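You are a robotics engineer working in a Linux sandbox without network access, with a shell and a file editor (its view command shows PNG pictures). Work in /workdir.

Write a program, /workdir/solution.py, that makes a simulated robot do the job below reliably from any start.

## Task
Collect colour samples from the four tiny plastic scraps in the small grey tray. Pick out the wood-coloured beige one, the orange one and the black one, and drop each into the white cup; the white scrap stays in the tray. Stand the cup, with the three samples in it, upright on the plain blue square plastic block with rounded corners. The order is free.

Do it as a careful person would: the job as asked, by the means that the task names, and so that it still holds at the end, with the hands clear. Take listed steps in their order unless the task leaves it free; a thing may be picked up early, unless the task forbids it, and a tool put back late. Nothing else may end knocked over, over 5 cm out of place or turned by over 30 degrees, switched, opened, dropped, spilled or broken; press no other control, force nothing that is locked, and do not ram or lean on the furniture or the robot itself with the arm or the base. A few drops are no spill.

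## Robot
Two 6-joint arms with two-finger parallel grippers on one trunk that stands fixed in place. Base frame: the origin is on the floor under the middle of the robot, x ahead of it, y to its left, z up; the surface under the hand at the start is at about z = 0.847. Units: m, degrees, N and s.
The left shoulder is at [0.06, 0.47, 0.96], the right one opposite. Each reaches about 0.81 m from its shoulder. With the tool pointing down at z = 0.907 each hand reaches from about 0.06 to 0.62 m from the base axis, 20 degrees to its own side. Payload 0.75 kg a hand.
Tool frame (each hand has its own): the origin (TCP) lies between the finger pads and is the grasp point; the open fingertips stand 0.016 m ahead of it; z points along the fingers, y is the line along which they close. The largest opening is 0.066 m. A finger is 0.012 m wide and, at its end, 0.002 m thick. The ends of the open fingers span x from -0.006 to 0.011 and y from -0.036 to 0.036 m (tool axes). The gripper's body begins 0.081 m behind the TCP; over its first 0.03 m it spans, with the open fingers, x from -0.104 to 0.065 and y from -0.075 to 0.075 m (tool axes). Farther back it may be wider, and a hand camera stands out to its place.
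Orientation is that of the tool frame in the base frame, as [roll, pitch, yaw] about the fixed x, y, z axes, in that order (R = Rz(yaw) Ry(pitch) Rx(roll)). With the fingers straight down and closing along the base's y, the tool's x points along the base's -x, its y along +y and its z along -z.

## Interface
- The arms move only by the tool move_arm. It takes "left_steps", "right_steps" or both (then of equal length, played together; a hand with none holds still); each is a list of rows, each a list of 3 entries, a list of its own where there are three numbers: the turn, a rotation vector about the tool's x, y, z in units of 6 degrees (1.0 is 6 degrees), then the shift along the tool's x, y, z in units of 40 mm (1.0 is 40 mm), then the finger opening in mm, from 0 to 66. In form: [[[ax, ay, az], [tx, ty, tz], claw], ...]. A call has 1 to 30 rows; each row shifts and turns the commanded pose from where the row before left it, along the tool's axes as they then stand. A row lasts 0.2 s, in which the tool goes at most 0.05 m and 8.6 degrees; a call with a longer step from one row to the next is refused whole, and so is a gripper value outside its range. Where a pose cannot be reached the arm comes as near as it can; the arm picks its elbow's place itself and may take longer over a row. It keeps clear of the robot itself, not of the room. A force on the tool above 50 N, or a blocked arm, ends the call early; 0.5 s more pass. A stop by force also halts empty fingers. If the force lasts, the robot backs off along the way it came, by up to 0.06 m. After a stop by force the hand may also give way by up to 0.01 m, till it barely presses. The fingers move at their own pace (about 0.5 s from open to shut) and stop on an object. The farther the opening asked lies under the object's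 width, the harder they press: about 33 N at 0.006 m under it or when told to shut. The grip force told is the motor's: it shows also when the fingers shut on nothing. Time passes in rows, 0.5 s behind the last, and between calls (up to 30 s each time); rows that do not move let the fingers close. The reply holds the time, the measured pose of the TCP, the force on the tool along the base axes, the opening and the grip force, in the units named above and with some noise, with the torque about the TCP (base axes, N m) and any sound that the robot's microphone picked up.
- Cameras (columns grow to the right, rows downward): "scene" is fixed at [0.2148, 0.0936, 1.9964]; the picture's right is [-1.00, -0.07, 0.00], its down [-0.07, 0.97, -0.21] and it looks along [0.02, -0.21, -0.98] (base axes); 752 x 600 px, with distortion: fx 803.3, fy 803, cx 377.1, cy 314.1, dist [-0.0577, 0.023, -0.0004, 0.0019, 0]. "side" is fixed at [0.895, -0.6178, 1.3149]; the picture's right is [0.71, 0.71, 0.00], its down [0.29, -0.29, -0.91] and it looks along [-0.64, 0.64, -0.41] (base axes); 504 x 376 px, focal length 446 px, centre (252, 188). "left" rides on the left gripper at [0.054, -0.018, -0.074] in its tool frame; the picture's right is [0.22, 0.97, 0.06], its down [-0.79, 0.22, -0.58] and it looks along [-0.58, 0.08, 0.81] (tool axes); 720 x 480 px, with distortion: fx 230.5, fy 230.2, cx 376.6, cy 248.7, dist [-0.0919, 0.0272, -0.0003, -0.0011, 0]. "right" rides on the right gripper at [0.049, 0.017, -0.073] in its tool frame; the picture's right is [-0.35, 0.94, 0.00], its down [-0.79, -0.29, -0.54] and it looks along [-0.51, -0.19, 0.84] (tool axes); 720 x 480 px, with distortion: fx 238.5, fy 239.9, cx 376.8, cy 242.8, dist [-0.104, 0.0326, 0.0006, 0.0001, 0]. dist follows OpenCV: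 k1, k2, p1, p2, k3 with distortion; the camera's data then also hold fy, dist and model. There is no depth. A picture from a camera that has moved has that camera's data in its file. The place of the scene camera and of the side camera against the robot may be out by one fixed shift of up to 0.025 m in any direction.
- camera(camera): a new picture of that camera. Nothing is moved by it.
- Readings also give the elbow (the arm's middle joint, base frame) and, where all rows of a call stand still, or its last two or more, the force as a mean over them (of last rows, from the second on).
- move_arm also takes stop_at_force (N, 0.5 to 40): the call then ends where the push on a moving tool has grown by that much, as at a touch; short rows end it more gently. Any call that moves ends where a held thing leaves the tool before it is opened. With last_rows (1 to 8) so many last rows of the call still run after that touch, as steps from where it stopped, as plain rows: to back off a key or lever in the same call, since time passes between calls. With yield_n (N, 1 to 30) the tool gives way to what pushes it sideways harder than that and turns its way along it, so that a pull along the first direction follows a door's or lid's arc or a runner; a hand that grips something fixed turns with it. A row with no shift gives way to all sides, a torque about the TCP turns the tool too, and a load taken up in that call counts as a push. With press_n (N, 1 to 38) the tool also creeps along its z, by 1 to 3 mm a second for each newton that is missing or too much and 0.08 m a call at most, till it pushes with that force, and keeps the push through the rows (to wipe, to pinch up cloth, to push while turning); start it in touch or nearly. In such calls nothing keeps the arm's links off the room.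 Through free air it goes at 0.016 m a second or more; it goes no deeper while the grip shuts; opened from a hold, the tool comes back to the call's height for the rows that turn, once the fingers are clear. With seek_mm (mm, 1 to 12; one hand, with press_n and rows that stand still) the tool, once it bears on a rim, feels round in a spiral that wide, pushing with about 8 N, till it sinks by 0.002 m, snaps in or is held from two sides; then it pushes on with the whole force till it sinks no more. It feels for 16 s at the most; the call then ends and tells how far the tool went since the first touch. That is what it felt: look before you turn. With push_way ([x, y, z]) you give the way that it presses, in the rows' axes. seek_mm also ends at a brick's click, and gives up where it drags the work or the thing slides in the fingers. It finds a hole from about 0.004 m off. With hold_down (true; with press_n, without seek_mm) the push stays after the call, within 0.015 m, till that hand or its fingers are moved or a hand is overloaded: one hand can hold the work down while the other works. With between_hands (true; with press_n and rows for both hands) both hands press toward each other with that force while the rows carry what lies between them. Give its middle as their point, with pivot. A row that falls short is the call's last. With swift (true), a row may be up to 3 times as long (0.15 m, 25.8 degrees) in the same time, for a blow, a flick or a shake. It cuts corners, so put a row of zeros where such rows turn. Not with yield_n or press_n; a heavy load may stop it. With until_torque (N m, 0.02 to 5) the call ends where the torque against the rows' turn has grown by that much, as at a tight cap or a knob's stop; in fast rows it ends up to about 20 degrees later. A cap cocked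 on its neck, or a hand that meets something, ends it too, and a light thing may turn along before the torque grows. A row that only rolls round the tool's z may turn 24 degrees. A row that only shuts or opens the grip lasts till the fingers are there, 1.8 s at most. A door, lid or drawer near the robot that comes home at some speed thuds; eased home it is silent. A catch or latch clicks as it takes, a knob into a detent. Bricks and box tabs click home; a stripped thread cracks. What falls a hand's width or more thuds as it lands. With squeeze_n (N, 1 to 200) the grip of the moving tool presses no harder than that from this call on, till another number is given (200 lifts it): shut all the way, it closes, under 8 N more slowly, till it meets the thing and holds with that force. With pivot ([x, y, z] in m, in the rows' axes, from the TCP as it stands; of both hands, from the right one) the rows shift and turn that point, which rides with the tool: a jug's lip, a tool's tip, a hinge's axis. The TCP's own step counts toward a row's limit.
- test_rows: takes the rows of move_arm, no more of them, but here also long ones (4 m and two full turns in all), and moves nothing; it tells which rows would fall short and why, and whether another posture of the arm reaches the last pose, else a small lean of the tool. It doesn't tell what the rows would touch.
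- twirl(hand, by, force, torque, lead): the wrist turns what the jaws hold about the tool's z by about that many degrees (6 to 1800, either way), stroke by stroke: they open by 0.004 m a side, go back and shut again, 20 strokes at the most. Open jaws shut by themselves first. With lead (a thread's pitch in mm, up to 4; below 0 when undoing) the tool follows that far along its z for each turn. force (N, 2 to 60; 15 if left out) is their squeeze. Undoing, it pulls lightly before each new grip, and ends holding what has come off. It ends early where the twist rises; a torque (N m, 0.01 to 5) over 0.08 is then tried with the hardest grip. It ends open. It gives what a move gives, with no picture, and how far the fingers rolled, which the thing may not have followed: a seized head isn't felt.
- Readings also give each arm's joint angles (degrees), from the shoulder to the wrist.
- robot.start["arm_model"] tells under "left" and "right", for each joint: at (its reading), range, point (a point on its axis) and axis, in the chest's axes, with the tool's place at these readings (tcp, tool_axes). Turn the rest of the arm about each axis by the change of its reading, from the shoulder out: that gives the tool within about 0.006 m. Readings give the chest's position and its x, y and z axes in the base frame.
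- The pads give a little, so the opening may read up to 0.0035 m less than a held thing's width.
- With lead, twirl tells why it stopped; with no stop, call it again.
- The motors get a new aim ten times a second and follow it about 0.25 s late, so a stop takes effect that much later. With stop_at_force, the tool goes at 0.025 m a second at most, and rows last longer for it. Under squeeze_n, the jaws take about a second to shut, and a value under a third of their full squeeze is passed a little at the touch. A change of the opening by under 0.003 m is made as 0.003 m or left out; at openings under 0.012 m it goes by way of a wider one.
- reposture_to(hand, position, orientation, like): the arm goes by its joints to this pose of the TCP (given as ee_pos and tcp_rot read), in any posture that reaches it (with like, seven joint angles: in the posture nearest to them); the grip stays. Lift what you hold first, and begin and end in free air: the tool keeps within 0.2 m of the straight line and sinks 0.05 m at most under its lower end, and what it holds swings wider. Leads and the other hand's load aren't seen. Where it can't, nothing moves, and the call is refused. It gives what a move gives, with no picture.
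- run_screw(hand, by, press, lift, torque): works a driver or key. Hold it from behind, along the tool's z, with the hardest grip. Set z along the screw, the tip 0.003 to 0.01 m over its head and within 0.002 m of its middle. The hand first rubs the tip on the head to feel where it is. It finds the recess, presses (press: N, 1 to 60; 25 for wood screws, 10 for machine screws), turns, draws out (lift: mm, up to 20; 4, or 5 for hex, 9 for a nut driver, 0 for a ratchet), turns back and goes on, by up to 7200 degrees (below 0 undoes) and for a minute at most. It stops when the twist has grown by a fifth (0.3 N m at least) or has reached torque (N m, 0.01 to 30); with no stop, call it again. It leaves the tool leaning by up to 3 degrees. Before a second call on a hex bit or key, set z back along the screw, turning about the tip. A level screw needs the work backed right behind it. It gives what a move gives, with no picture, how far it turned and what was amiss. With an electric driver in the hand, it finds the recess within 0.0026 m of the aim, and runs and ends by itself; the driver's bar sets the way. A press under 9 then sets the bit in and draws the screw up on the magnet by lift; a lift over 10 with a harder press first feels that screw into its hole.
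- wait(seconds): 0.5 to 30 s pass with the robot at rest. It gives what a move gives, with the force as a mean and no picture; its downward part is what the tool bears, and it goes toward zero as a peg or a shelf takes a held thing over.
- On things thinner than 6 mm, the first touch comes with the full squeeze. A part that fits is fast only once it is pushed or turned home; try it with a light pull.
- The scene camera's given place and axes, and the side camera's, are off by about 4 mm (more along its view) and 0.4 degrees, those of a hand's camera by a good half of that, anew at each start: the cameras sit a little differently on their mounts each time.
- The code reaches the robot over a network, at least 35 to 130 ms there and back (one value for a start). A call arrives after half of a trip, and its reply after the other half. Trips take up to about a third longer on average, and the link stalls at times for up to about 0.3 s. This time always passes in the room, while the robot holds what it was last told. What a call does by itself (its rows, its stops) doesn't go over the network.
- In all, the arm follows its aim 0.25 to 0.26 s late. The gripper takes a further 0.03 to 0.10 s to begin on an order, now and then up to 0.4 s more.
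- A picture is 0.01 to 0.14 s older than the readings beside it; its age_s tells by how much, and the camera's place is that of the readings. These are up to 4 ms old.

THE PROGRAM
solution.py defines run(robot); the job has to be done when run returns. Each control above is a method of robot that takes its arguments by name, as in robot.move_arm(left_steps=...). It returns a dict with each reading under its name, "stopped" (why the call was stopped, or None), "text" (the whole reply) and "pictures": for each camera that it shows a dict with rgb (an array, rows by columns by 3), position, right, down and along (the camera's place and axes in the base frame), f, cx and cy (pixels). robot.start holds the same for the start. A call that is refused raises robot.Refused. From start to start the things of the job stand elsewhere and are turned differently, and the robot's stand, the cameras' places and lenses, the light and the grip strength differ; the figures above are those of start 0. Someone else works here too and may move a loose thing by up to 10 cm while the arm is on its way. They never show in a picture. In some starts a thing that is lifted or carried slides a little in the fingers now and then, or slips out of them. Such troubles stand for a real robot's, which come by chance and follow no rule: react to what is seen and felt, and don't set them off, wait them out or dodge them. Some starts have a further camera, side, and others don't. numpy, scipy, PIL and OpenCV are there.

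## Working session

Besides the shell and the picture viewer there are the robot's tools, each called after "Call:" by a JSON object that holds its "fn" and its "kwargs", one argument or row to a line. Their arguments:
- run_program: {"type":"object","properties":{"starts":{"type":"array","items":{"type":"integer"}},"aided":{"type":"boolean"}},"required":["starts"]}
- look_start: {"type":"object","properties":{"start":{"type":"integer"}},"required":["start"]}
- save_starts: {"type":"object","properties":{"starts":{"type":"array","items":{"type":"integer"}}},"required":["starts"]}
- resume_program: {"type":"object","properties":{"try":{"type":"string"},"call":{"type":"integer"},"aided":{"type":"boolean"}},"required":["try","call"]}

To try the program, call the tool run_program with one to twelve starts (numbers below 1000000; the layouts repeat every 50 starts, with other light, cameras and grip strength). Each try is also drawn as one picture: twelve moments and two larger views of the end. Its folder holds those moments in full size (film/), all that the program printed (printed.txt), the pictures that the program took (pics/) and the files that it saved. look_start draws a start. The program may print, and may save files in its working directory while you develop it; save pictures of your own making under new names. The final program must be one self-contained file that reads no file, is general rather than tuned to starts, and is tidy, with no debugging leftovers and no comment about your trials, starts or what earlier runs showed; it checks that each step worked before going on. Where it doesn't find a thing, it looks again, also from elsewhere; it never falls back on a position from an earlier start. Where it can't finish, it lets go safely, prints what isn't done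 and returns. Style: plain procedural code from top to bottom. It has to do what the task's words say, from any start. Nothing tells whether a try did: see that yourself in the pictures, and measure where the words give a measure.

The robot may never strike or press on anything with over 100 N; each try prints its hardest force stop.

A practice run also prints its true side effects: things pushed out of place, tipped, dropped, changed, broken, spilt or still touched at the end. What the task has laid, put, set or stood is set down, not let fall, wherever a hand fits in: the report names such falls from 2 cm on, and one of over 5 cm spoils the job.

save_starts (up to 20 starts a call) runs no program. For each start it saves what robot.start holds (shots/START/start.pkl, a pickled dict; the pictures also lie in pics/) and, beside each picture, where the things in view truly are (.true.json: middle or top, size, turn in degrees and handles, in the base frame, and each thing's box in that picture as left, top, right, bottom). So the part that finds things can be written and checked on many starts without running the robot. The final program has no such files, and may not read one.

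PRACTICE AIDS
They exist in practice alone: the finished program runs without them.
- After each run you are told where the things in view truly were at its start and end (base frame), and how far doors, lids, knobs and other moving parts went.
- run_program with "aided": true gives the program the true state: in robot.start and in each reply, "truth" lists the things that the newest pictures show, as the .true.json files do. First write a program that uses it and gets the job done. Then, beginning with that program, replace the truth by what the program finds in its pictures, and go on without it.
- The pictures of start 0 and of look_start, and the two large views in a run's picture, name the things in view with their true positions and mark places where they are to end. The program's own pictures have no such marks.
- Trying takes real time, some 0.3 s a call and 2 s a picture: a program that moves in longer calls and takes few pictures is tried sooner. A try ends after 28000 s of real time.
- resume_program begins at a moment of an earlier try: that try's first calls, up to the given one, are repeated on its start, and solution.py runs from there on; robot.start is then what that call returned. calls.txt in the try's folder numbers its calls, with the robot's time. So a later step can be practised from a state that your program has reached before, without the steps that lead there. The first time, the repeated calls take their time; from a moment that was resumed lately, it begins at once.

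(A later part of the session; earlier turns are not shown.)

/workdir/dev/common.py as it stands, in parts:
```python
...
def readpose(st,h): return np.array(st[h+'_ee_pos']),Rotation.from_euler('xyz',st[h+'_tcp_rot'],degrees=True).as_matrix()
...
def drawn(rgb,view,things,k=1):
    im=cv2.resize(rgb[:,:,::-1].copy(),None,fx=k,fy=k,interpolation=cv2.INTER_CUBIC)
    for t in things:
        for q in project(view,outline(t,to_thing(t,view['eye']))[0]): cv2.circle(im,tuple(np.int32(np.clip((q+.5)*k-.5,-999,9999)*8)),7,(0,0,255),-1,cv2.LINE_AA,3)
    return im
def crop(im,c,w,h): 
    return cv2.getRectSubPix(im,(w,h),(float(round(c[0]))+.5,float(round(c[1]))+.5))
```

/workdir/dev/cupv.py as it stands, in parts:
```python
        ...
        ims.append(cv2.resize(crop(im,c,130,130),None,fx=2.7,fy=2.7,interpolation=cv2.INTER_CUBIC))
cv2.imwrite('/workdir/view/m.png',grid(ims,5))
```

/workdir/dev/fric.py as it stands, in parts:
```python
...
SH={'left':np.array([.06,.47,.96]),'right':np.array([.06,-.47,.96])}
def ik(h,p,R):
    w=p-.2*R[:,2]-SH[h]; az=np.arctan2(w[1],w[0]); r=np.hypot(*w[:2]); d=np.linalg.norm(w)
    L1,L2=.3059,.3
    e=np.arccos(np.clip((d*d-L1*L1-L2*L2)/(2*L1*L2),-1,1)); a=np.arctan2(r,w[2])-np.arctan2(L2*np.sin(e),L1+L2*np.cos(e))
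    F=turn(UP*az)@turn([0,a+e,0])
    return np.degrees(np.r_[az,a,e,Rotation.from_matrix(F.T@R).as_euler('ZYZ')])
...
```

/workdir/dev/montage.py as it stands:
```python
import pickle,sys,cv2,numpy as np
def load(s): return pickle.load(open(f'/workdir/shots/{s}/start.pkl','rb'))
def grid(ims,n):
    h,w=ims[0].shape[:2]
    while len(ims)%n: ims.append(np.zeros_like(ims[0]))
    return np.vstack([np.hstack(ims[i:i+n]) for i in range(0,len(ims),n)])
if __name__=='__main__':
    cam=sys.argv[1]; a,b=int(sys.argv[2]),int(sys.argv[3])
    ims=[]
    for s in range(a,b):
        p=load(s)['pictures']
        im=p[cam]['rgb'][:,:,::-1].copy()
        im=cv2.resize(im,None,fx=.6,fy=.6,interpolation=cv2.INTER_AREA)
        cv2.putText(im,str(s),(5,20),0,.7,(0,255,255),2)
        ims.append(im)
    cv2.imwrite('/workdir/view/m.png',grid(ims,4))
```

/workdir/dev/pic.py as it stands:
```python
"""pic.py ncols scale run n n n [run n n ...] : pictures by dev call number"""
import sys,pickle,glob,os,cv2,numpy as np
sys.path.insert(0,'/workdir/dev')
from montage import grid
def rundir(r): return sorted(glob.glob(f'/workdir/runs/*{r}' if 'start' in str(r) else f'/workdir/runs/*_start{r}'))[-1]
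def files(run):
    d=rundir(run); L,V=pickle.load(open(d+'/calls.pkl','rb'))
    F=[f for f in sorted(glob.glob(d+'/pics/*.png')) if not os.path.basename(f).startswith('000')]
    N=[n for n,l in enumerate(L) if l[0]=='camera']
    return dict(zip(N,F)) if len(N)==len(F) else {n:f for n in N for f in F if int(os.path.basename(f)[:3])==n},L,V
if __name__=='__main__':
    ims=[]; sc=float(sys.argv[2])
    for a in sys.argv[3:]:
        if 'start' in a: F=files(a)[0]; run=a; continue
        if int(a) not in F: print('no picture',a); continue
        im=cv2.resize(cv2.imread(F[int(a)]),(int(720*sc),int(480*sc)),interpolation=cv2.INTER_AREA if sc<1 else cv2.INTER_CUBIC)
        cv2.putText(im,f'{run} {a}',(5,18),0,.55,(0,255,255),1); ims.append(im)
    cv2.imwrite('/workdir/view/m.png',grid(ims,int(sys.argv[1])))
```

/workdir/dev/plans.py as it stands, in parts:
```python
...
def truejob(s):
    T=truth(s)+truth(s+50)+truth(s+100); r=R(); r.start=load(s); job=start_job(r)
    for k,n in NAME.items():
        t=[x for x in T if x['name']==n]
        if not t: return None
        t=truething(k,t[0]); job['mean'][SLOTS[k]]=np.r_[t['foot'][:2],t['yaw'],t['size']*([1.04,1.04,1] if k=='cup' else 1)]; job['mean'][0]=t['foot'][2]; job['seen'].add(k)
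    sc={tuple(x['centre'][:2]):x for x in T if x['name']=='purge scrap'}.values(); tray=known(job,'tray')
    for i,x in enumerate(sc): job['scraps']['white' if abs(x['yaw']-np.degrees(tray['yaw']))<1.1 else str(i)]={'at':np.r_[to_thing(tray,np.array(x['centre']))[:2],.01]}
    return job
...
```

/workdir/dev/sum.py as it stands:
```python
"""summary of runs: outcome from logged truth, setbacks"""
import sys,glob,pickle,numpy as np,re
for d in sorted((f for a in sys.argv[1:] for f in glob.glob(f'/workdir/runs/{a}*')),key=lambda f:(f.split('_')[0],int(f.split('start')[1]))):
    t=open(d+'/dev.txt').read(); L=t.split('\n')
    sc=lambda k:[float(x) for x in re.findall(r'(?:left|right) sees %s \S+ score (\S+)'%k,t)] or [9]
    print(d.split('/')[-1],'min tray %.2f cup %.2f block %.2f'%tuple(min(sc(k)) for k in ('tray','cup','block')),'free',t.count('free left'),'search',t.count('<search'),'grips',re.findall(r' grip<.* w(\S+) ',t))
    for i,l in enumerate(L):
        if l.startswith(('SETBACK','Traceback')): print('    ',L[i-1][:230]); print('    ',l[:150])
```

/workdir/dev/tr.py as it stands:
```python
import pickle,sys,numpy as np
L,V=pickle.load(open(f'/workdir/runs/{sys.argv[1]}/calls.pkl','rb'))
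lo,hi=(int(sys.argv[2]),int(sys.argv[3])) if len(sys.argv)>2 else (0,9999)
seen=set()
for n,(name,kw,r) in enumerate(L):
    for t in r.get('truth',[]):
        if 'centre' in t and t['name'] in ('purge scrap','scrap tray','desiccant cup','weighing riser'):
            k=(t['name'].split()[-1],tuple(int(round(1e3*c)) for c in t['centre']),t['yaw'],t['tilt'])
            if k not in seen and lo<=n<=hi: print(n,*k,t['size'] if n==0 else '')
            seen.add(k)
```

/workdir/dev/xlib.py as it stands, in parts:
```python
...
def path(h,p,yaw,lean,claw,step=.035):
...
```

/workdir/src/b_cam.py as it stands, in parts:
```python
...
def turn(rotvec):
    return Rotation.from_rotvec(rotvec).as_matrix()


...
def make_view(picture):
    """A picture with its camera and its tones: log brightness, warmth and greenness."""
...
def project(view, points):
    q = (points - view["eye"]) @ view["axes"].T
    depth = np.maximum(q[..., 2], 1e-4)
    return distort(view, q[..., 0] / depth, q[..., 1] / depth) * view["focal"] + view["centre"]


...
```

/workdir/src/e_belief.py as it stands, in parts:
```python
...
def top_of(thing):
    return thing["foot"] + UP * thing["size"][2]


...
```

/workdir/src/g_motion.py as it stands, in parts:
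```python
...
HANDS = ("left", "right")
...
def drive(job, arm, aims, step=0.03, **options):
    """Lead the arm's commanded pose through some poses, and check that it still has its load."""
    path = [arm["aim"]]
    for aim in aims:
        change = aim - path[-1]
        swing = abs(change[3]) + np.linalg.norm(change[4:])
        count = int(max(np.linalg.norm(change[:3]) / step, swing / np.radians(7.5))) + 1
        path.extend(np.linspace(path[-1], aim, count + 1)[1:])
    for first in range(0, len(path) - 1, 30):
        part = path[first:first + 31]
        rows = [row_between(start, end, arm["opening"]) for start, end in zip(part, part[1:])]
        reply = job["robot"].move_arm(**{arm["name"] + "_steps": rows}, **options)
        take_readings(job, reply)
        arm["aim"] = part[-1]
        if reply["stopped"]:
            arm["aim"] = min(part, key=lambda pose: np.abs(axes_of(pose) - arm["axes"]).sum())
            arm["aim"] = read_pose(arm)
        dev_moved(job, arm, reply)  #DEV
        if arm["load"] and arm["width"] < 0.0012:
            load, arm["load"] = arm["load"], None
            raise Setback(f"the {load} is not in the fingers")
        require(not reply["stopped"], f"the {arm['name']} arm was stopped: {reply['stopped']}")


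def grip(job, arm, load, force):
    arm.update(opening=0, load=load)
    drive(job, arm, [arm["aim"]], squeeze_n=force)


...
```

```bash
cd /workdir && python3 dev/sum.py 013
```

```text
013_start4 min tray 0.00 cup 0.55 block 0.38 free 4 search 0 grips ['0.0', '0.2', '0.0', '0.0', '0.0', '15.1', '15.1', '2.2']
      15 t22 l grip<take_from_tray<collect [339, 115, 13, -23, -8, 20] lag [ -0.8   3.2 -13.7] F [1, -3, -4] w0.0 g1 
     SETBACK the scrap is not in the fingers
      41 t52 l grip<take_from_tray<collect [339, 124, 13, -17, -5, 24] lag [ -0.8   3.2 -15.1] F [-2, 0, -5] w0.2 g0 
     SETBACK the scrap is not in the fingers
      67 t86 l grip<take_from_tray<collect [341, 131, 13, -99, -15, 18] lag [  0.6   4.2 -13.6] F [8, -8, -4] w0.0 g12 
     SETBACK the scrap is not in the fingers
      94 t122 l grip<take_from_tray<collect [326, 131, 12, -94, -19, 12] lag [  0.9   3.5 -14.6] F [9, -11, -4] w0.0 g0 
     SETBACK the scrap is not in the fingers
     120 t157 l grip<take_from_tray<collect [323, 132, 13, 90, -20, 20] lag [  1.7   3.9 -14.8] F [8, -10, -4] w0.0 g0 
     SETBACK the scrap is not in the fingers
013_start7 min tray 0.04 cup 0.00 block 0.93 free 1 search 8 grips ['14.6', '14.2', '14.1']
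      83   right sees cup 2/3 score 0.01 m0.10 v0.90 c15 [ 381.8 -435.7  848.8] 0 [41.2 41.2 80.2] err [-0.1  0.8  1.8  1.  -0.5  1.4]
     SETBACK the cup is not to be seen
     109   right sees cup 2/3 score 0.08 m0.17 v0.90 c15 [ 378.  -432.1  848.8] 0 [41.2 41.2 80.2] err [ 2.2 -0.1  0.7  0.2 -0.3  0.8]
     SETBACK the cup is not to be seen
     135   right sees cup 0/3 score 0.08 m0.18 v0.68 c1 [477.8 -79.5 848.9] 0 [41.1 41.1 80.2] err [ 1.3  1.2  1.5 -1.8 -1.6  1.7]
     SETBACK the cup is not to be seen
     179   right sees cup 2/3 score 0.11 m0.20 v0.91 c16 [ 379.6 -426.3  848.8] 0 [41.2 41.2 80.2] err [ 2.8  0.8  1.1 -0.1  0.5  0.7]
     SETBACK the cup is not to be seen
     205   right sees cup 0/3 score 0.00 m0.18 v0.61 c1 [477.5 -79.6 848.9] 0 [41.1 41.1 80.2] err [ 2.7 -1.   2.3 -1.8 -1.6  1.9]
     SETBACK the cup is not to be seen
     231   right sees cup 0/3 score 0.00 m0.20 v0.70 c0 [477.1 -79.7 848.9] 0 [41.1 41.1 80.1] err [-0.5 -2.5  1.2 -1.5 -1.6  1.5]
     SETBACK the cup is not to be seen
     257   right sees cup 0/3 score 0.00 m0.21 v0.70 c0 [477.1 -79.7 848.9] 0 [41.1 41.1 80.1] err [-0.4 -2.8  1.1 -1.5 -1.5  1.5]
     SETBACK the cup is not to be seen
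     283   right sees cup 0/3 score 0.00 m0.17 v0.75 c0 [477.1 -79.7 848.9] 0 [41.1 41.1 80.1] err [-0.3 -3.1  0.9 -1.4 -1.3  1.4]
     SETBACK the cup is not to be seen
013_start9 min tray 0.18 cup 0.48 block 0.79 free 0 search 0 grips ['14.6', '13.6', '13.3', '3.4']
        ease miss [-1.   1.1 -9.4]
     SETBACK the fingers did not get astride the cup's wall
013_start10 min tray 0.43 cup 0.50 block 0.73 free 0 search 0 grips ['16.3', '15.2', '15.9', '3.3']
013_start13 min tray 0.43 cup 0.00 block 0.00 free 0 search 0 grips ['13.9', '14.3', '13.4', '4.9']
      87   scene sees block 0/1 score 0.78 m0.84 v0.81 c0 [ 455.  -101.5  863.5] -8 [57.4 57.4 29.6] err [ -6.7  -3.3 -20.8  -0.    0.    0.2]
     SETBACK the block does not show from close by
     108   left sees cup 0/3 score 0.00 m0.24 v0.55 c1 [535.4  10.7 863.5] 0 [35.6 35.6 69.5] err [ 4.6 -4.3 -5.   4.2 -3.1 -2.4]
     SETBACK the cup is not to be seen
     130   left sees cup 0/3 score 0.00 m0.27 v0.58 c0 [535.5  10.6 863.5] 0 [35.6 35.6 69.5] err [ 4.7 -3.6 -4.6  4.2 -3.3 -1.5]
     SETBACK the cup is not to be seen
013_start14 min tray 0.70 cup 0.00 block 0.93 free 0 search 5 grips ['15.8', '14.3', '16.5']
      63   right sees cup 0/3 score -0.00 m0.00 v0.00 c0 [399.6 -49.8 858. ] 0 [38.9 38.9 75.8] err [0. 0. 0. 0. 0. 0.]
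     SETBACK the cup is not to be seen
      90   right sees cup 0/3 score -0.00 m0.00 v0.00 c0 [399.5 -49.9 858. ] 0 [38.9 38.9 75.8] err [0. 0. 0. 0. 0. 0.]
     SETBACK the cup is not to be seen
     119   right sees cup 2/3 score 0.03 m0.27 v0.38 c20 [ 492.7 -484.3  858.1] 0 [38.9 38.9 75.8] err [-0.4  1.8 -0.2  0.5 -0.1  1.1]
     SETBACK the cup is not to be seen
     147   right sees cup 2/3 score 0.09 m0.34 v0.38 c20 [ 488.6 -483.1  858.1] 0 [38.9 38.9 75.8] err [-0.4  2.  -0.3  0.9  0.5  1.3]
     SETBACK the cup is not to be seen
     174   right sees cup 2/3 score 0.05 m0.30 v0.38 c20 [ 492.9 -482.7  858.1] 0 [38.9 38.9 75.7] err [-0.5  2.3 -0.2  1.  -0.2  1.4]
     SETBACK the cup is not to be seen
     209   left sees cup 0/3 score 0.00 m0.18 v1.00 c0 [399.5 -50.1 857.7] 0 [38.9 38.9 75.9] err [ 0.9  1.  -1.4  0.6  0.8 -2.2]
     SETBACK the cup is not to be seen
     230   left sees cup 0/3 score 0.00 m0.19 v1.00 c0 [399.6 -50.  857.8] 0 [38.9 38.9 75.8] err [ 0.9  0.6 -1.9  0.6  0.7 -2.1]
     SETBACK the cup is not to be seen
     251   left sees cup 0/3 score 0.00 m0.14 v1.00 c2 [399.6 -49.9 857.9] 0 [38.9 38.9 75.8] err [-0.3 -1.7 -3.1  0.2  1.6 -2.7]
     SETBACK the cup is not to be seen
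     272   left sees cup 0/3 score 0.00 m0.19 v1.00 c1 [399.6 -50.  857.8] 0 [38.9 38.9 75.8] err [ 1.4 -0.8 -2.7  1.   0.9 -2.3]
     SETBACK the cup is not to be seen
     293   left sees cup 0/3 score 0.00 m0.18 v1.00 c1 [399.6 -50.  857.8] 0 [38.9 38.9 75.8] err [ 1.3 -0.  -3.7  0.6  0.6 -2.1]
     SETBACK the cup is not to be seen
     316   left sees cup 0/3 score 0.00 m0.21 v1.00 c0 [401.6 -52.9 856.6] 0 [39.  39.  75.9] err [ 4.1 -3.3 -4.6  0.4  0.7 -2.2]
     SETBACK the cup is not to be seen
     339   left sees cup 0/3 score 0.00 m0.16 v1.00 c1 [401.7 -52.9 856.7] 0 [39.  39.  75.9] err [ 1.9 -3.8 -5.6 -0.9  1.1 -2.5]
     SETBACK the cup is not to be seen
     362   left sees cup 0/3 score 0.00 m0.14 v1.00 c1 [401.7 -52.9 856.7] 0 [39.  39.  75.9] err [ 2.3 -3.5 -6.2 -1.3  1.1 -2.4]
     SETBACK the cup is not to be seen
013_start15 min tray 0.61 cup 0.39 block 0.00 free 0 search 2 grips ['14.4', '14.5', '15.0', '2.2']
013_start17 min tray 0.56 cup 0.00 block 0.67 free 0 search 12 grips ['13.3', '13.3', '13.9', '1.9', '2.2', '3.4']
     113   right sees cup 1/3 score 0.55 m0.69 v0.53 c0 [ 290.3 -266.9  886.4] 0 [38.3 38.3 74.8] err [-0.9 -0.8  3.7  0.1 -0.8 -1.8]
     SETBACK the cup does not show from close by
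     165   right sees cup 0/3 score 0.58 m0.70 v0.61 c0 [ 294.8 -268.5  886.3] 0 [38.3 38.3 74.7] err [-3.1  0.   6.7 -0.4 -0.4 -2.2]
     SETBACK the cup does not show from close by
     217   right sees cup 0/3 score 0.61 m0.71 v0.67 c0 [ 294.  -266.8  886.5] 0 [38.2 38.2 74.5] err [-2.5  1.   6.4 -0.4 -0.4 -2.2]
     SETBACK the cup does not show from close by
013_start18 min tray 0.00 cup 0.34 block 0.00 free 1 search 3 grips ['14.3', '14.3', '14.6', '3.4']
013_start20 min tray 0.46 cup 0.34 block 0.68 free 0 search 2 grips ['13.8', '14.1', '14.0', '3.3']
013_start22 min tray 0.34 cup 0.30 block 0.81 free 0 search 3 grips ['16.0', '15.2', '15.8', '3.2']
013_start27 min tray 0.56 cup 0.52 block 0.53 free 0 search 0 grips ['13.4', '13.4', '13.9', '2.7']
```

```bash
cd /workdir && python3 dev/tr.py 013_start7 | grep -v scrap | head -20; awk '$1+0>=50 && $1+0<=62 || /^  (look|drop|plan)/ && f {f=1; print} $1+0>62{exit}' runs/013_start7/dev.txt | cut -c1-230
```

```text
0 cup (476, -78, 884) 33.0 0 [0.081, 0.079, 0.081]
0 tray (343, 113, 868) -96.0 0 [0.139, 0.09, 0.048]
0 riser (482, -263, 858) 138.0 0 [0.106, 0.106, 0.029]
55 tray (342, 113, 868) -96.0 0 
60 cup (477, -76, 884) 33.0 0 
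61 cup (479, -76, 885) 31.0 1 
62 cup (517, -101, 962) -12.0 10 
64 cup (86, -211, 1070) 108.0 3 
65 cup (85, -211, 1070) 108.0 3 
66 cup (375, -107, 1046) 73.0 3 
68 cup (375, -107, 1045) 73.0 3 
69 cup (85, -212, 1072) 108.0 3 
70 cup (84, -212, 1072) 109.0 3 
73 cup (84, -212, 1072) 108.0 3 
74 cup (370, -273, 1043) 57.0 3 
77 cup (82, -214, 1069) 108.0 2 
78 cup (81, -214, 1070) 109.0 2 
81 cup (81, -214, 1070) 108.0 2 
82 cup (361, -431, 1041) 32.0 4 
86 cup (361, 56, 1033) -55.0 25 
 50   right sees tray 0/3 score 0.66 m0.76 v0.67 c0 [345.3 109.8 848.5] 84 [69.  44.8 44.9] err [ 0.3 -0.  -0.6 -0.1 -1.2  1.4]
 51 t85 r ease_to<reach_into_tray<take_from_tray [343, 88, 26, 86, 2, 15] lag [ 1.7 -2.   2.6] F [-13, -25, -1] w27.4 g0 
 52   right sees tray 1/3 score 0.53 m0.64 v0.64 c0 [345.4 109.8 848.5] 84 [69.  44.9 44.9] err [ 0.1 -0.  -0.3 -0.1 -1.5  1.5]
 53 t87 r ease_to<reach_into_tray<take_from_tray [343, 94, 9, 85, 2, 16] lag [ 1.6 -1.5  4.6] F [-6, -14, 3] w27.4 g0 
 54 t88 r grip<take_from_tray<collect [343, 95, 7, 85, 2, 15] lag [ 1.3 -0.8  2.5] F [-14, -28, 0] w14.1 g11 
 55 t90 r go_through<take_from_tray<collect [339, 81, 58, 85, 2, 16] lag [ -2.3  -1.1 -24. ] F [8, 15, -3] w13.9 g12 
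  drop right [  7.4  -0.1   4.7  -1.5   5.  -32.1] 4.1
 56 t94 r go_through<travel<close_in [470, -83, 121, 8, 3, 8] lag [-2.6 -0.9  1. ] F [-18, -16, -7] w13.8 g12 
 57   right sees cup 2/3 score 0.60 m0.69 v0.89 c2 [477.2 -79.7 848.8] 0 [41.2 41.2 80.2] err [ 0.   0.2  1.   0.1 -1.9  1.4]
 58 t96 r ease_to<drop_in_cup<collect [478, -75, 95, 7, 0, 5] lag [ 0.4 -0.9  1.5] F [-14, -13, -3] w13.8 g12 
 59   right sees cup 0/1 score 0.84 m0.88 v0.86 c1 [477.4 -79.6 848.9] 0 [41.2 41.2 80.2] err [-0.2  0.6  2.3  0.7 -2.   1.3]
 60 t98 r ease_to<drop_in_cup<collect [475, -76, 31, 7, -2, 4] lag [  0.   -1.8 -15.9] F [25, 22, 3] w13.8 g12 
 61 t104 r release<drop_in_cup<collect [475, -76, 33, 7, -2, 4] lag [ -0.1  -1.6 -14.2] F [24, 21, 4] w18.6 g0 
  look left [ 83.8 -15.8 -29.4  45.7 -30.1  11.7] 9.3
  look right [-35.2  -2.1  15.2  43.    8.8   0.8] 4.9
 62 t106 r go_through<travel<close_in [516, -96, 110, -35, 6, 14] lag [ -1.4   0.9 -11.2] F [-8, -5, -6] w18.6 g0 
```

```bash
cd /workdir && cat > dev/lg.sh <<'EOF'
#!/bin/bash
awk -v a=$2 -v b=$3 '$1+0>b{exit} $1+0>=a{f=1} f{print}' /workdir/runs/$1/dev.txt | cut -c1-${4:-200}
EOF
chmod +x dev/lg.sh; python3 dev/tr.py 013_start14 | grep -v scrap | head -12; dev/lg.sh 013_start14 28 43
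```

```text
0 cup (402, -49, 893) -94.0 0 [0.077, 0.075, 0.077]
0 tray (419, 114, 875) -101.0 0 [0.14, 0.085, 0.042]
0 riser (307, -259, 868) 170.0 0 [0.119, 0.119, 0.028]
15 tray (419, 117, 875) -100.0 0 
16 tray (419, 118, 875) -99.0 0 
22 cup (397, -49, 893) -95.0 0 
40 cup (395, -48, 893) -95.0 0 
41 cup (394, -47, 894) -93.0 1 
42 cup (461, -57, 977) 32.0 37 
44 cup (73, 222, 1075) -77.0 13 
45 cup (73, 223, 1076) -77.0 13 
50 cup (360, 121, 1057) -42.0 15 
 28   left sees tray 0/1 score 0.91 m0.98 v0.77 c2 [419.3 116.2 857.6] 81 [69.4 41.8 40.4] err [ 0.8 -0.3 -0.5  0.1 -0.4 -3. ]
 29 t52 l ease_to<reach_into_tray<take_from_tray [410, 123, 48, -32, 0, 0] lag [2.3 0.1 6.7] F [2, -1, 6] w30.8 g0 
   ease miss [-0.1 -0.2 -0.9]
 30   left sees tray 0/1 score 0.87 m0.96 v0.70 c0 [419.2 116.4 857.6] 81 [69.4 41.8 40.4] err [ 1.  -0.7 -0.6  0.2 -0.2 -3.2]
 31 t53 l ease_to<reach_into_tray<take_from_tray [410, 122, 24, -31, 0, 0] lag [ 2.3 -1.3  6.7] F [2, 0, 7] w30.8 g0 
   ease miss [-0.2 -1.5 -0.4]
 32   left sees tray 0/1 score 0.79 m0.91 v0.63 c0 [419.2 116.4 857.5] 81 [69.4 41.8 40.5] err [ 0.9 -1.  -0.2  0.2 -0.1 -3.2]
 33 t54 l ease_to<reach_into_tray<take_from_tray [409, 122, 6, -31, 0, 0] lag [ 1.7 -2.6  7.2] F [1, -2, 6] w30.8 g0 
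   ease miss [-0.8 -1.3  0.4]
 34 t56 l grip<take_from_tray<collect [409, 123, 4, -31, 0, 0] lag [ 1.6 -1.3  4.6] F [2, -2, 4] w14.3 g10 
 35 t58 l go_through<take_from_tray<collect [408, 124, 61, -31, -1, 2] lag [ -0.6   1.  -17.8] F [0, -1, -7] w14.3 g10 
  drop left [-100.8   13.6   10.7    6.1    7.9  -21.7] 9.4
 36 t62 l go_through<travel<close_in [408, -54, 118, -101, 10, -21] lag [1.5 2.7 2.3] F [-14, 21, -5] w14.3 g10 
 37   left sees cup 0/1 score 0.90 m0.91 v0.95 c5 [399.4 -49.8 858. ] 0 [38.9 38.9 75.8] err [ 2.2  0.6 -0.9  1.3 -1.  -3.3]
 38 t63 l ease_to<drop_in_cup<collect [406, -59, 90, -101, 8, -16] lag [1.7 1.1 3.5] F [-15, 24, -6] w14.3 g10 
   ease miss [ 0.2 -1.5  0.6]
 39   left sees cup 0/1 score 0.85 m0.88 v0.89 c0 [399.6 -49.8 858. ] 0 [38.9 38.9 75.8] err [ 1.7  0.5 -1.   1.3 -1.  -3.3]
 40 t65 l ease_to<drop_in_cup<collect [404, -57, 32, -101, 7, -14] lag [  0.2   1.6 -18.5] F [18, -26, 1] w14.3 g10 
   ease miss [ -1.8   0.7 -22.1]
 41 t71 l release<drop_in_cup<collect [404, -57, 32, -101, 7, -14] lag [  0.4   1.5 -18. ] F [15, -22, 1] w18.4 g0 
  look left [ 30.2   5.8 -30.4  59.6 -33.9  14. ] 6.3
  look right [-15.   -8.4  12.8  23.7   2.   25.4] 6.0
 42 t76 l go_through<travel<close_in [467, -49, 110, 30, 18, -22] lag [ -0.4   0.3 -19.7] F [-1, 0, -4] w18.4 g0 
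 43   left sees cup 0/3 score 0.00 m0.04 v1.00 c1 [399.6 -49.6 858.2] 0 [38.9 38.9 75.7] err [ 1.9  0.  -1.   1.1 -1.1 -2.4]
```

```bash
cd /workdir && cat dev/fric.py; cat dev/common.py | head -30; python3 - <<'EOF'
import pickle
s=pickle.load(open('shots/0/start.pkl','rb'))
for k,v in s['arm_model']['left'].items(): print(k,v)
EOF
dev/lg.sh 013_start4 7 15; dev/lg.sh 013_start13 77 83; python3 dev/tr.py 013_start13 70 90| grep -v scrap
```

```text
from common import *
SH={'left':np.array([.06,.47,.96]),'right':np.array([.06,-.47,.96])}
def ik(h,p,R):
    w=p-.2*R[:,2]-SH[h]; az=np.arctan2(w[1],w[0]); r=np.hypot(*w[:2]); d=np.linalg.norm(w)
    L1,L2=.3059,.3
    e=np.arccos(np.clip((d*d-L1*L1-L2*L2)/(2*L1*L2),-1,1)); a=np.arctan2(r,w[2])-np.arctan2(L2*np.sin(e),L1+L2*np.cos(e))
    F=turn(UP*az)@turn([0,a+e,0])
    return np.degrees(np.r_[az,a,e,Rotation.from_matrix(F.T@R).as_euler('ZYZ')])
if __name__=='__main__':
  rows=[]
  for s in (1,5,7,8):
    L=pickle.load(open(f'/workdir/runs/006_start{s}/log.pkl','rb')); prev={}
    for r in L:
        if 'cmd' not in r: continue
        h,p,R=r['cmd']; P,Rm=readpose(r,h); qc=ik(h,p,R); qm=ik(h,P,Rm)
        if h in prev and r['tag']!='park': rows.append(np.r_[qm-prev[h],qm-qc,np.hypot(*(P-SH[h])[:2]),(P-p)*1e3,r['tag']=='down',s])
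        prev[h]=qm
  rows=np.array(rows); np.set_printoptions(precision=2)
  for j in range(6):
    for sg in (1,-1):
        for lo,hi in ((0,.46),(.46,.58),(.58,1)):
            m=(rows[:,j]*sg>.3)&(rows[:,12]>lo)&(rows[:,12]<hi)
            print('j%d %+d r>%.2f'%(j,sg,lo) if lo==0 else '',np.percentile(rows[m,6+j],[10,50,90]) if m.any() else '-',end=' ')
        print()
  for d in (0,1): print(np.percentile(rows[rows[:,16]==d,13:16],[0,10,50,90,100],axis=0).T)
import sys; sys.path.insert(0,'/workdir/dev')
import glob
for _f in sorted(glob.glob('/workdir/src/*.py')): exec(compile(open(_f).read(),_f,'exec'))
from montage import load,grid; from data import views; import os,pickle,json,time
np.set_printoptions(precision=1,suppress=True,linewidth=200)
def readpose(st,h): return np.array(st[h+'_ee_pos']),Rotation.from_euler('xyz',st[h+'_tcp_rot'],degrees=True).as_matrix()
def toolview(pic,st,h):
    v=make_view(pic); P,R=readpose(st,h); v['eye']=R.T@(v['eye']-P); v['axes']=v['axes']@R; return v
def mount(st,h):
    return find_camera_mount(toolview(st['pictures'][h],st,h),st[h+'_gripper_width'],np.zeros(6),np.diag(1/np.array([.002]*3+[.004]*3)**2))
def handview(pic,st,h,m):
    v=toolview(pic,st,h); v=shifted(v,m[:3],m[3:],v['eye']); mask_fingers(v,st[h+'_gripper_width']); P,R=readpose(st,h)
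    v['eye']=P+R@v['eye']; v['axes']=v['axes']@R.T; v['tcp']=P; return v
NAME={'tray':'scrap tray','cup':'desiccant cup','block':'weighing riser'}
def truething(kind,t):
    s=t['size']; size=np.array([s[0]/2,s[1]/2,s[2]]); 
    if kind=='cup': size[0]=size[1]
    return dict(kind=kind,foot=np.r_[t['centre'][:2],t['foot_top_z'][0]],yaw=np.radians(t['yaw']),size=size)
def drawn(rgb,view,things,k=1):
    im=cv2.resize(rgb[:,:,::-1].copy(),None,fx=k,fy=k,interpolation=cv2.INTER_CUBIC)
    for t in things:
        for q in project(view,outline(t,to_thing(t,view['eye']))[0]): cv2.circle(im,tuple(np.int32(np.clip((q+.5)*k-.5,-999,9999)*8)),7,(0,0,255),-1,cv2.LINE_AA,3)
    return im
def crop(im,c,w,h): 
    return cv2.getRectSubPix(im,(w,h),(float(round(c[0]))+.5,float(round(c[1]))+.5))
at [0.13, -3.44, 0.0, 85.83, -0.1, 98.29, 0.15]
range [[-175.0, 175.0], [-104.0, 70.0], [0.0, 0.0], [2.0, 178.0], [-175.0, 175.0], [-105.0, 126.0], [-175.0, 175.0]]
point [[0.06, 0.47, -0.0481], [0.06, 0.47, 0.0], [0.06, 0.47, 0.0], [0.1014, 0.4699, 0.303], [0.2997, 0.4695, 0.3295], [0.3988, 0.4693, 0.3428], [0.3975, 0.4694, 0.238]]
axis [[0.0, 0.0, -1.0], [0.0022, 1.0, 0.0], [0.0, 0.0, 0.0], [0.0022, 1.0, 0.0], [-0.9912, 0.0022, -0.1324], [0.002, 1.0, 0.0018], [0.0118, -0.0018, 0.9999]]
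slides [False, False, False, False, False, False, False]
tcp [0.3965, 0.4696, 0.143]
tool_axes [[-0.9999, -0.0015, 0.011], [-0.0014, 1.0, 0.0019], [-0.011, 0.0018, -0.9999]]
  7   left sees tray 0/1 score 1.00 m1.00 v1.00 c2 [359.7  66.7 855.3] 76 [67.7 44.9 45.5] err [ 2.7  0.5 -0.6 -0.3  0.3  1.6]
  7   scraps ora a148 (14.7 10.3) bei a155 (43.6 29.8) whi a69 (-44.1 -11.2) bla a128 (4.7 -16.5)
  plan left [-22.5 -14.4  14.1   0.6  -2.4  30.9] 13.1
  plan right [-9.8  2.1 19.9  1.9 -0.8 29.9] 19.5
  drop left [-64.7  56.2  -0.   -4.3  -0.7   1.8] 20.9
  drop right [ 15.2   0.2  -0.1  -1.9  -0.3 -29.9] 5.2
  8 t16 l go_through<travel<reach_into_tray [353, 93, 78, -23, -8, 19] lag [3.2 0.5 2.3] F [5, -6, 6] w30.5 g0 
  9   left sees tray 0/1 score 0.86 m0.99 v0.57 c0 [359.7  66.7 855.6] 76 [67.6 44.9 45.5] err [ 2.3  0.9 -1.  -0.2  0.4  1.6]
 10 t17 l ease_to<reach_into_tray<take_from_tray [346, 102, 35, -23, -9, 21] lag [  2.3   3.  -16.6] F [18, -24, 1] w30.5 g0 
   ease miss [ -0.9   2.5 -18.6]
 11   left sees tray 0/3 score 0.68 m0.83 v0.50 c0 [359.8  66.7 855.7] 76 [67.6 44.9 45.5] err [ 2.2  0.8 -1.1 -0.4  0.1  1.6]
 12 t19 l ease_to<reach_into_tray<take_from_tray [342, 108, 29, -23, -8, 20] lag [  1.    2.2 -16.2] F [16, -23, -1] w30.5 g0 
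   ease miss [-0.9 -1.   0.7]
 13   left sees tray 0/3 score 0.68 m0.84 v0.49 c0 [359.8  66.8 855.7] 76 [67.6 44.8 45.6] err [ 1.9  0.8 -1.6 -0.4 -0.   1.6]
 14 t20 l ease_to<reach_into_tray<take_from_tray [339, 114, 11, -23, -8, 20] lag [ -0.8   1.4 -16.4] F [16, -22, -1] w30.5 g0 
   ease miss [-1.5 -1.  -0. ]
 15 t22 l grip<take_from_tray<collect [339, 115, 13, -23, -8, 20] lag [ -0.8   3.2 -13.7] F [1, -3, -4] w0.0 g1 
SETBACK the scrap is not in the fingers
  look left [-17.8  -3.2   0.8  26.8  15.5  20.9] 5.9
  look right [183.6 -13.8  -6.5  51.   14.   33. ] 10.6
 77   left sees block 0/3 score 0.00 m1.00 v0.18 c1 [ 454.4 -102.1  863.5] -8 [57.2 57.3 29.5] err [ 4.4 -3.7 -5.3  4.5 -2.6 -1.8]
 78   scene sees block 0/1 score 0.75 m0.80 v0.82 c0 [ 454.9 -101.8  863.5] -8 [57.3 57.3 29.6] err [ -6.6  -3.2 -20.8  -0.    0.    0.2]
  carry left [-62.8  36.6  -0.3 -74.1] 6.3
 79 t138 l go_through<travel<close_in [425, -113, 120, -74, 15, -34] lag [-0.4  0.9  0.9] F [8, -11, 7] w4.9 g17 
 80   left sees block 0/3 score 0.00 m0.92 v0.18 c0 [ 454.7 -101.8  863.5] -8 [57.3 57.3 29.5] err [ 4.5 -3.4 -5.3  4.6 -2.7 -1.8]
 81   scene sees block 0/1 score 0.78 m0.84 v0.81 c0 [ 454.9 -101.6  863.5] -8 [57.3 57.3 29.6] err [ -6.6  -3.3 -20.8  -0.    0.    0.2]
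  carry left [-62.8  36.6  -0.3 -74.1] 6.3
 82 t140 l go_through<travel<close_in [425, -113, 120, -74, 15, -34] lag [-0.5  0.7  0.8] F [-10, 16, -3] w4.9 g16 
 83   left sees block 0/3 score 0.00 m0.92 v0.18 c0 [ 454.8 -101.6  863.5] -8 [57.3 57.3 29.5] err [ 4.5 -3.4 -5.3  4.6 -2.7 -1.8]
74 cup (529, 10, 895) 8.0 1 
75 cup (524, 13, 895) 17.0 2 
76 cup (447, -93, 969) 6.0 2 
79 cup (447, -94, 969) 6.0 3 
90 cup (428, -12, 961) 26.0 17 
```

```bash
cd /workdir/dev && cat > fric2.py <<'EOF'
from fric import *
def moves(run):
    L,V=pickle.load(open(f'/workdir/runs/{run}/calls.pkl','rb'))
    cmd={h:readpose(L[0][2],h) for h in HANDS}; last={h:ik(h,*cmd[h]) for h in HANDS}
    for n,(name,kw,r) in enumerate(L):
        if name!='move_arm': continue
        h='left' if 'left_steps' in kw else 'right'; p,R=cmd[h]; path=[ik(h,p,R)]
        for a,t,_ in kw[h+'_steps']:
            p=p+R@(np.array(t)*.04); R=R@turn(np.radians(np.array(a)*6)); path.append(ik(h,p,R))
        cmd[h]=(p,R); P,Rm=readpose(r,h); q=ik(h,P,Rm)
        yield dict(run=run,n=n,h=h,path=np.array(path),q0=last[h],q=q,lag=P-p,grip='squeeze_n' in kw,P=P,p=p,R=R)
        last[h]=q
if __name__=='__main__':
    import matplotlib; matplotlib.use('Agg'); import matplotlib.pyplot as plt
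    fig,ax=plt.subplots(3,4,figsize=(16,10))
    for run in ['013_start%d'%s for s in (4,9,10,15,17,18,20,22,27)]:
        M=[m for m in moves(run) if np.hypot(*(m['P']-SH[m['h']])[:2])>.3]
        dq=np.array([m['q']-m['q0'] for m in M]); e=np.array([m['q']-m['path'][-1] for m in M]); r=np.array([np.hypot(*(m['P']-SH[m['h']])[:2]) for m in M])
        free=np.array([m['q0']-m['path'][-1] for m in M])
        for j in range(6):
            ax.flat[j].plot(np.clip(free[:,j],-8,8),e[:,j],'.',ms=3); ax.flat[j].set_ylim(-4,4); ax.flat[j].grid(True)
            k=np.abs(dq[:,j])>.5; ax.flat[6+j].plot(r[k],e[k,j],'.',ms=3); ax.flat[6+j].set_ylim(-4,4); ax.flat[6+j].grid(True)
    plt.tight_layout(); plt.savefig('/workdir/view/m.png',dpi=70)
EOF
python3 fric2.py
```

```text
Traceback (most recent call last):
  File "/workdir/dev/fric2.py", line 14, in <module>
    import matplotlib; matplotlib.use('Agg'); import matplotlib.pyplot as plt
    ^^^^^^^^^^^^^^^^^
ModuleNotFoundError: No module named 'matplotlib'
```

```bash
cd /workdir/dev && python3 - <<'EOF'
s=open('fric2.py').read()
s=s[:s.index("if __name__")]+'''
def plot(x,y,c,xl,yl,title,im=None):
    if im is None:
        im=np.full((300,380,3),255,np.uint8); cv2.putText(im,title,(5,15),0,.5,(0,0,0),1)
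        for v in range(int(yl[0]),int(yl[1])+1): Y=int(300-(v-yl[0])/(yl[1]-yl[0])*300); cv2.line(im,(0,Y),(380,Y),(200,200,200) if v else (90,90,90))
        cv2.rectangle(im,(0,0),(379,299),(0,0,0))
    for a,b in zip(x,y): cv2.circle(im,(int((a-xl[0])/(xl[1]-xl[0])*380),int(300-(np.clip(b,*yl)-yl[0])/(yl[1]-yl[0])*300)),2,c,-1)
    return im
if __name__=='__main__':
    ims=[None]*12; rng=np.random.default_rng(1)
    for run in ['013_start%d'%s for s in (4,9,10,15,17,18,20,22,27)]:
        M=[m for m in moves(run) if np.hypot(*(m['P']-SH[m['h']])[:2])>.3]; c=tuple(int(x) for x in rng.integers(0,230,3))
        dq=np.array([m['q']-m['q0'] for m in M]); e=np.array([m['q']-m['path'][-1] for m in M]); r=np.array([np.hypot(*(m['P']-SH[m['h']])[:2]) for m in M])
        free=np.array([m['q0']-m['path'][-1] for m in M])
        for j in range(6):
            ims[j]=plot(np.clip(free[:,j],-8,8),e[:,j],c,(-8.5,8.5),(-4,4),'j%d err vs free'%j,ims[j])
            k=np.abs(dq[:,j])>.5; ims[6+j]=plot(r[k],e[k,j],c,(.3,.75),(-4,4),'j%d err vs r'%j,ims[6+j])
    cv2.imwrite('/workdir/view/m.png',grid(ims,3))
'''
open('fric2.py','w').write(s)
EOF
python3 fric2.py
```

```text
(no output)
```

View /workdir/view/m.png

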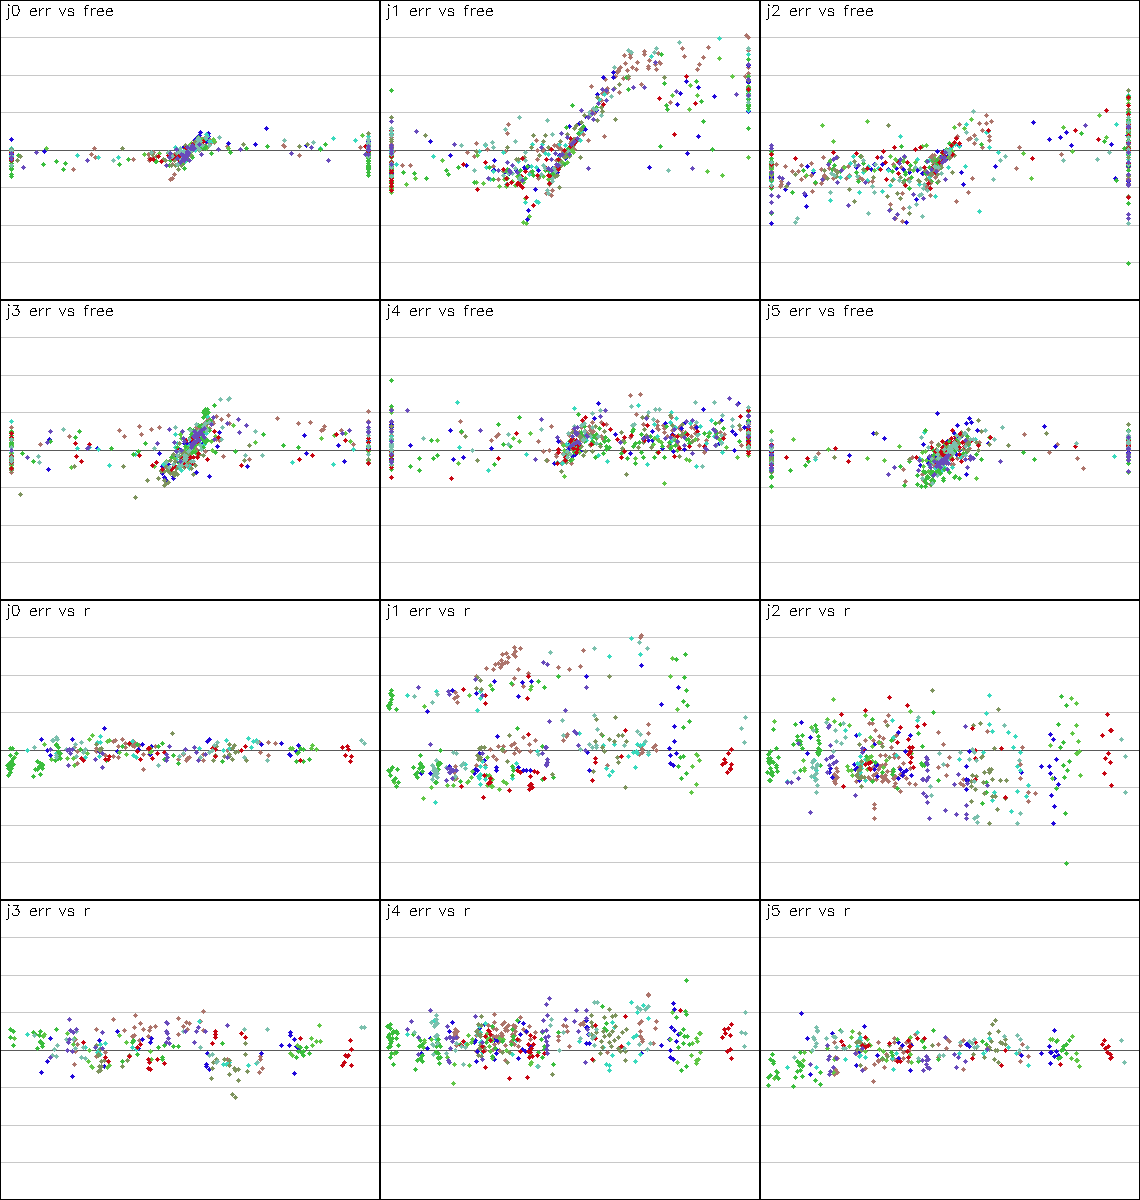

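```bash
cd /workdir && cat dev/ov.py; for r in runs/013_* runs/012*; do echo -n "${r#runs/}: "; grep -B1 "   scraps" $r/dev.txt | grep "sees cup" | awk '{printf "%s=%s ", $1,$7}'; echo; done; grep "sees cup" runs/013_start17/dev.txt | cut -c1-150 | sed -n 10,22p
```

```text
from scr2 import *
ims=[]; want={}
for a in sys.argv[1:]:
    if 'start' in a: run=a; want[run]=[]
    else: want[run].append(int(a))
for run,n,v,t,tt,rgb,tr in dataset(want):
    if n in want[run]:
        im=drawn(np.uint8(255*(rgb/255.)**.7),v,[t],1.25)[:400]; cv2.putText(im,f'{run} {n}',(5,18),0,.55,(0,255,255),1); ims.append(im)
cv2.imwrite('/workdir/view/m.png',grid(ims,2))
013_start10: 26=0.69 47=0.70 68=0.77 86=0.50 
013_start13: 25=0.56 45=0.62 64=0.65 
013_start14: 24=0.67 
013_start15: 24=0.58 43=0.64 62=0.59 89=0.43 
013_start17: 24=0.68 43=0.63 63=0.54 
013_start18: 25=0.83 46=0.76 85=0.72 115=0.57 
013_start20: 27=0.73 48=0.77 69=0.73 95=0.44 
013_start22: 26=0.71 53=0.76 74=0.69 105=0.44 
013_start27: 24=0.76 43=0.74 64=0.73 84=0.70 
013_start4: 143=0.71 164=0.78 184=0.55 
013_start7: 24=0.75 43=0.54 
013_start9: 24=0.76 43=0.72 62=0.70 90=0.48 
012_start2: 25=0.82 46=0.73 68=0.69 85=0.42 
 63   left sees cup 2/3 score 0.54 m0.61 v0.95 c3 [461.4 -32.2 857.5] 0 [38.3 38.3 74.7] err [-2.9 -0.3 -1.4  2.4 -0.6 -0.9]
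 68   right sees cup 0/3 score 0.67 m0.69 v0.94 c7 [465.4 -31.6 855.1] 0 [38.3 38.3 74.8] err [-2.1 -1.   2.   1.1 -0.5 -1.9]
 70   right sees cup 0/3 score 0.67 m0.69 v0.92 c0 [465.3 -31.8 855. ] 0 [38.3 38.3 74.8] err [-1.8 -0.5  2.3  1.1 -0.3 -2. ]
 82   right sees cup 0/3 score 0.28 m0.28 v1.00 c1 [ 291.6 -267.4  886.3] 0 [38.3 38.3 74.8] err [-1.3 -1.1  1.6  1.7 -0.7 -2. ]
 84   scene sees cup 0/3 score 0.00 m0.75 v1.00 c1 [ 293.8 -266.3  886.3] 0 [38.3 38.3 74.8] err [ 3.4 -2.6 -4.4 -0.   0.1 -0.1]
 86   right sees cup 1/3 score 0.43 m0.56 v0.56 c1 [ 290.2 -267.1  886.3] 0 [38.3 38.3 74.8] err [-0.9 -0.9  2.4  1.  -0.5 -1.7]
 88   right sees cup 0/3 score 0.30 m0.30 v1.00 c1 [ 290.  -267.4  886.3] 0 [38.3 38.3 74.8] err [-0.8 -0.8  1.6  1.3 -0.2 -1.6]
 90   scene sees cup 0/3 score 0.00 m0.75 v1.00 c2 [ 293.  -266.3  886.4] 0 [38.3 38.3 74.7] err [ 3.  -2.4 -4.4 -0.1  0.1 -0.1]
 92   right sees cup 1/3 score 0.41 m0.54 v0.56 c0 [ 290.1 -267.1  886.3] 0 [38.3 38.3 74.8] err [-0.9 -0.7  2.4  0.9 -0.4 -1.9]
 93   scene sees cup 0/3 score 0.00 m0.75 v1.00 c2 [ 293.  -266.3  886.4] 0 [38.3 38.3 74.7] err [ 3.  -2.5 -4.3 -0.1  0.1 -0.1]
 95   right sees cup 0/3 score 0.47 m0.62 v0.50 c0 [ 290.2 -266.9  886.3] 0 [38.3 38.3 74.8] err [-0.8 -1.1  2.2  0.4 -0.6 -1.8]
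 97   right sees cup 1/3 score 0.38 m0.38 v1.00 c3 [ 290.5 -266.8  886.5] 0 [38.3 38.3 74.7] err [-2.4 -0.3 -1.2  1.4 -0.4 -2.4]
 99   scene sees cup 0/3 score 0.00 m0.75 v1.00 c2 [ 293.  -266.3  886.4] 0 [38.3 38.3 74.7] err [ 3.  -2.5 -4.4 -0.1  0.1 -0.1]
```

```bash
cd /workdir/dev && cat > cupds.py <<'EOF'
from common import *
from pic import files
def cupset(runs):
    for run in runs:
        F,L,V=files(run)
        for d in V:
            n=d['n']
            if d['thing']['kind']!='cup': continue
            T=L[n][2].get('truth',[])
            rgb=cv2.imread(F[n])[:,:,::-1].copy(); p=list(L[n][2]['pictures'].values())[0]
            v=dict(make_view(dict(p,rgb=rgb)),**d['view']); v['free']=np.float32(np.unpackbits(d['free']).reshape(rgb.shape[:2]))
            cup=[t for t in T if t['name']=='desiccant cup']
            tr=np.array([np.subtract(q['centre'],cup[0]['centre']) for q in T if q['name']=='purge scrap' and cup]).reshape(-1,3)
            yield run,n,v,d['thing'],rgb,tr[np.linalg.norm(tr[:,:2],axis=1)<.04]
def names(args): return [os.path.basename(f) for a in args for f in sorted(glob.glob('/workdir/runs/'+a))]
if __name__=='__main__':
    ims=[]; D=list(cupset(names(sys.argv[1:])))
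    last={}
    for d in D: last.setdefault(d[0],[]).append(d)
    for run,ds in last.items():
      for run,n,v,t,rgb,tr in ds[-2:]:
        c=project(v,top_of(t)); im=crop(drawn(rgb,v,[t],1.4),c*1.4,280,280); cv2.putText(im,f'{run[4:]} {n}',(5,18),0,.55,(0,255,255),1); ims.append(im)
    cv2.imwrite('/workdir/view/m.png',grid(ims[:20],5))
EOF
python3 cupds.py '013_start1[0357]' '013_start2*' 013_start9 '012*' 013_start7
```

```text
(no output)
```

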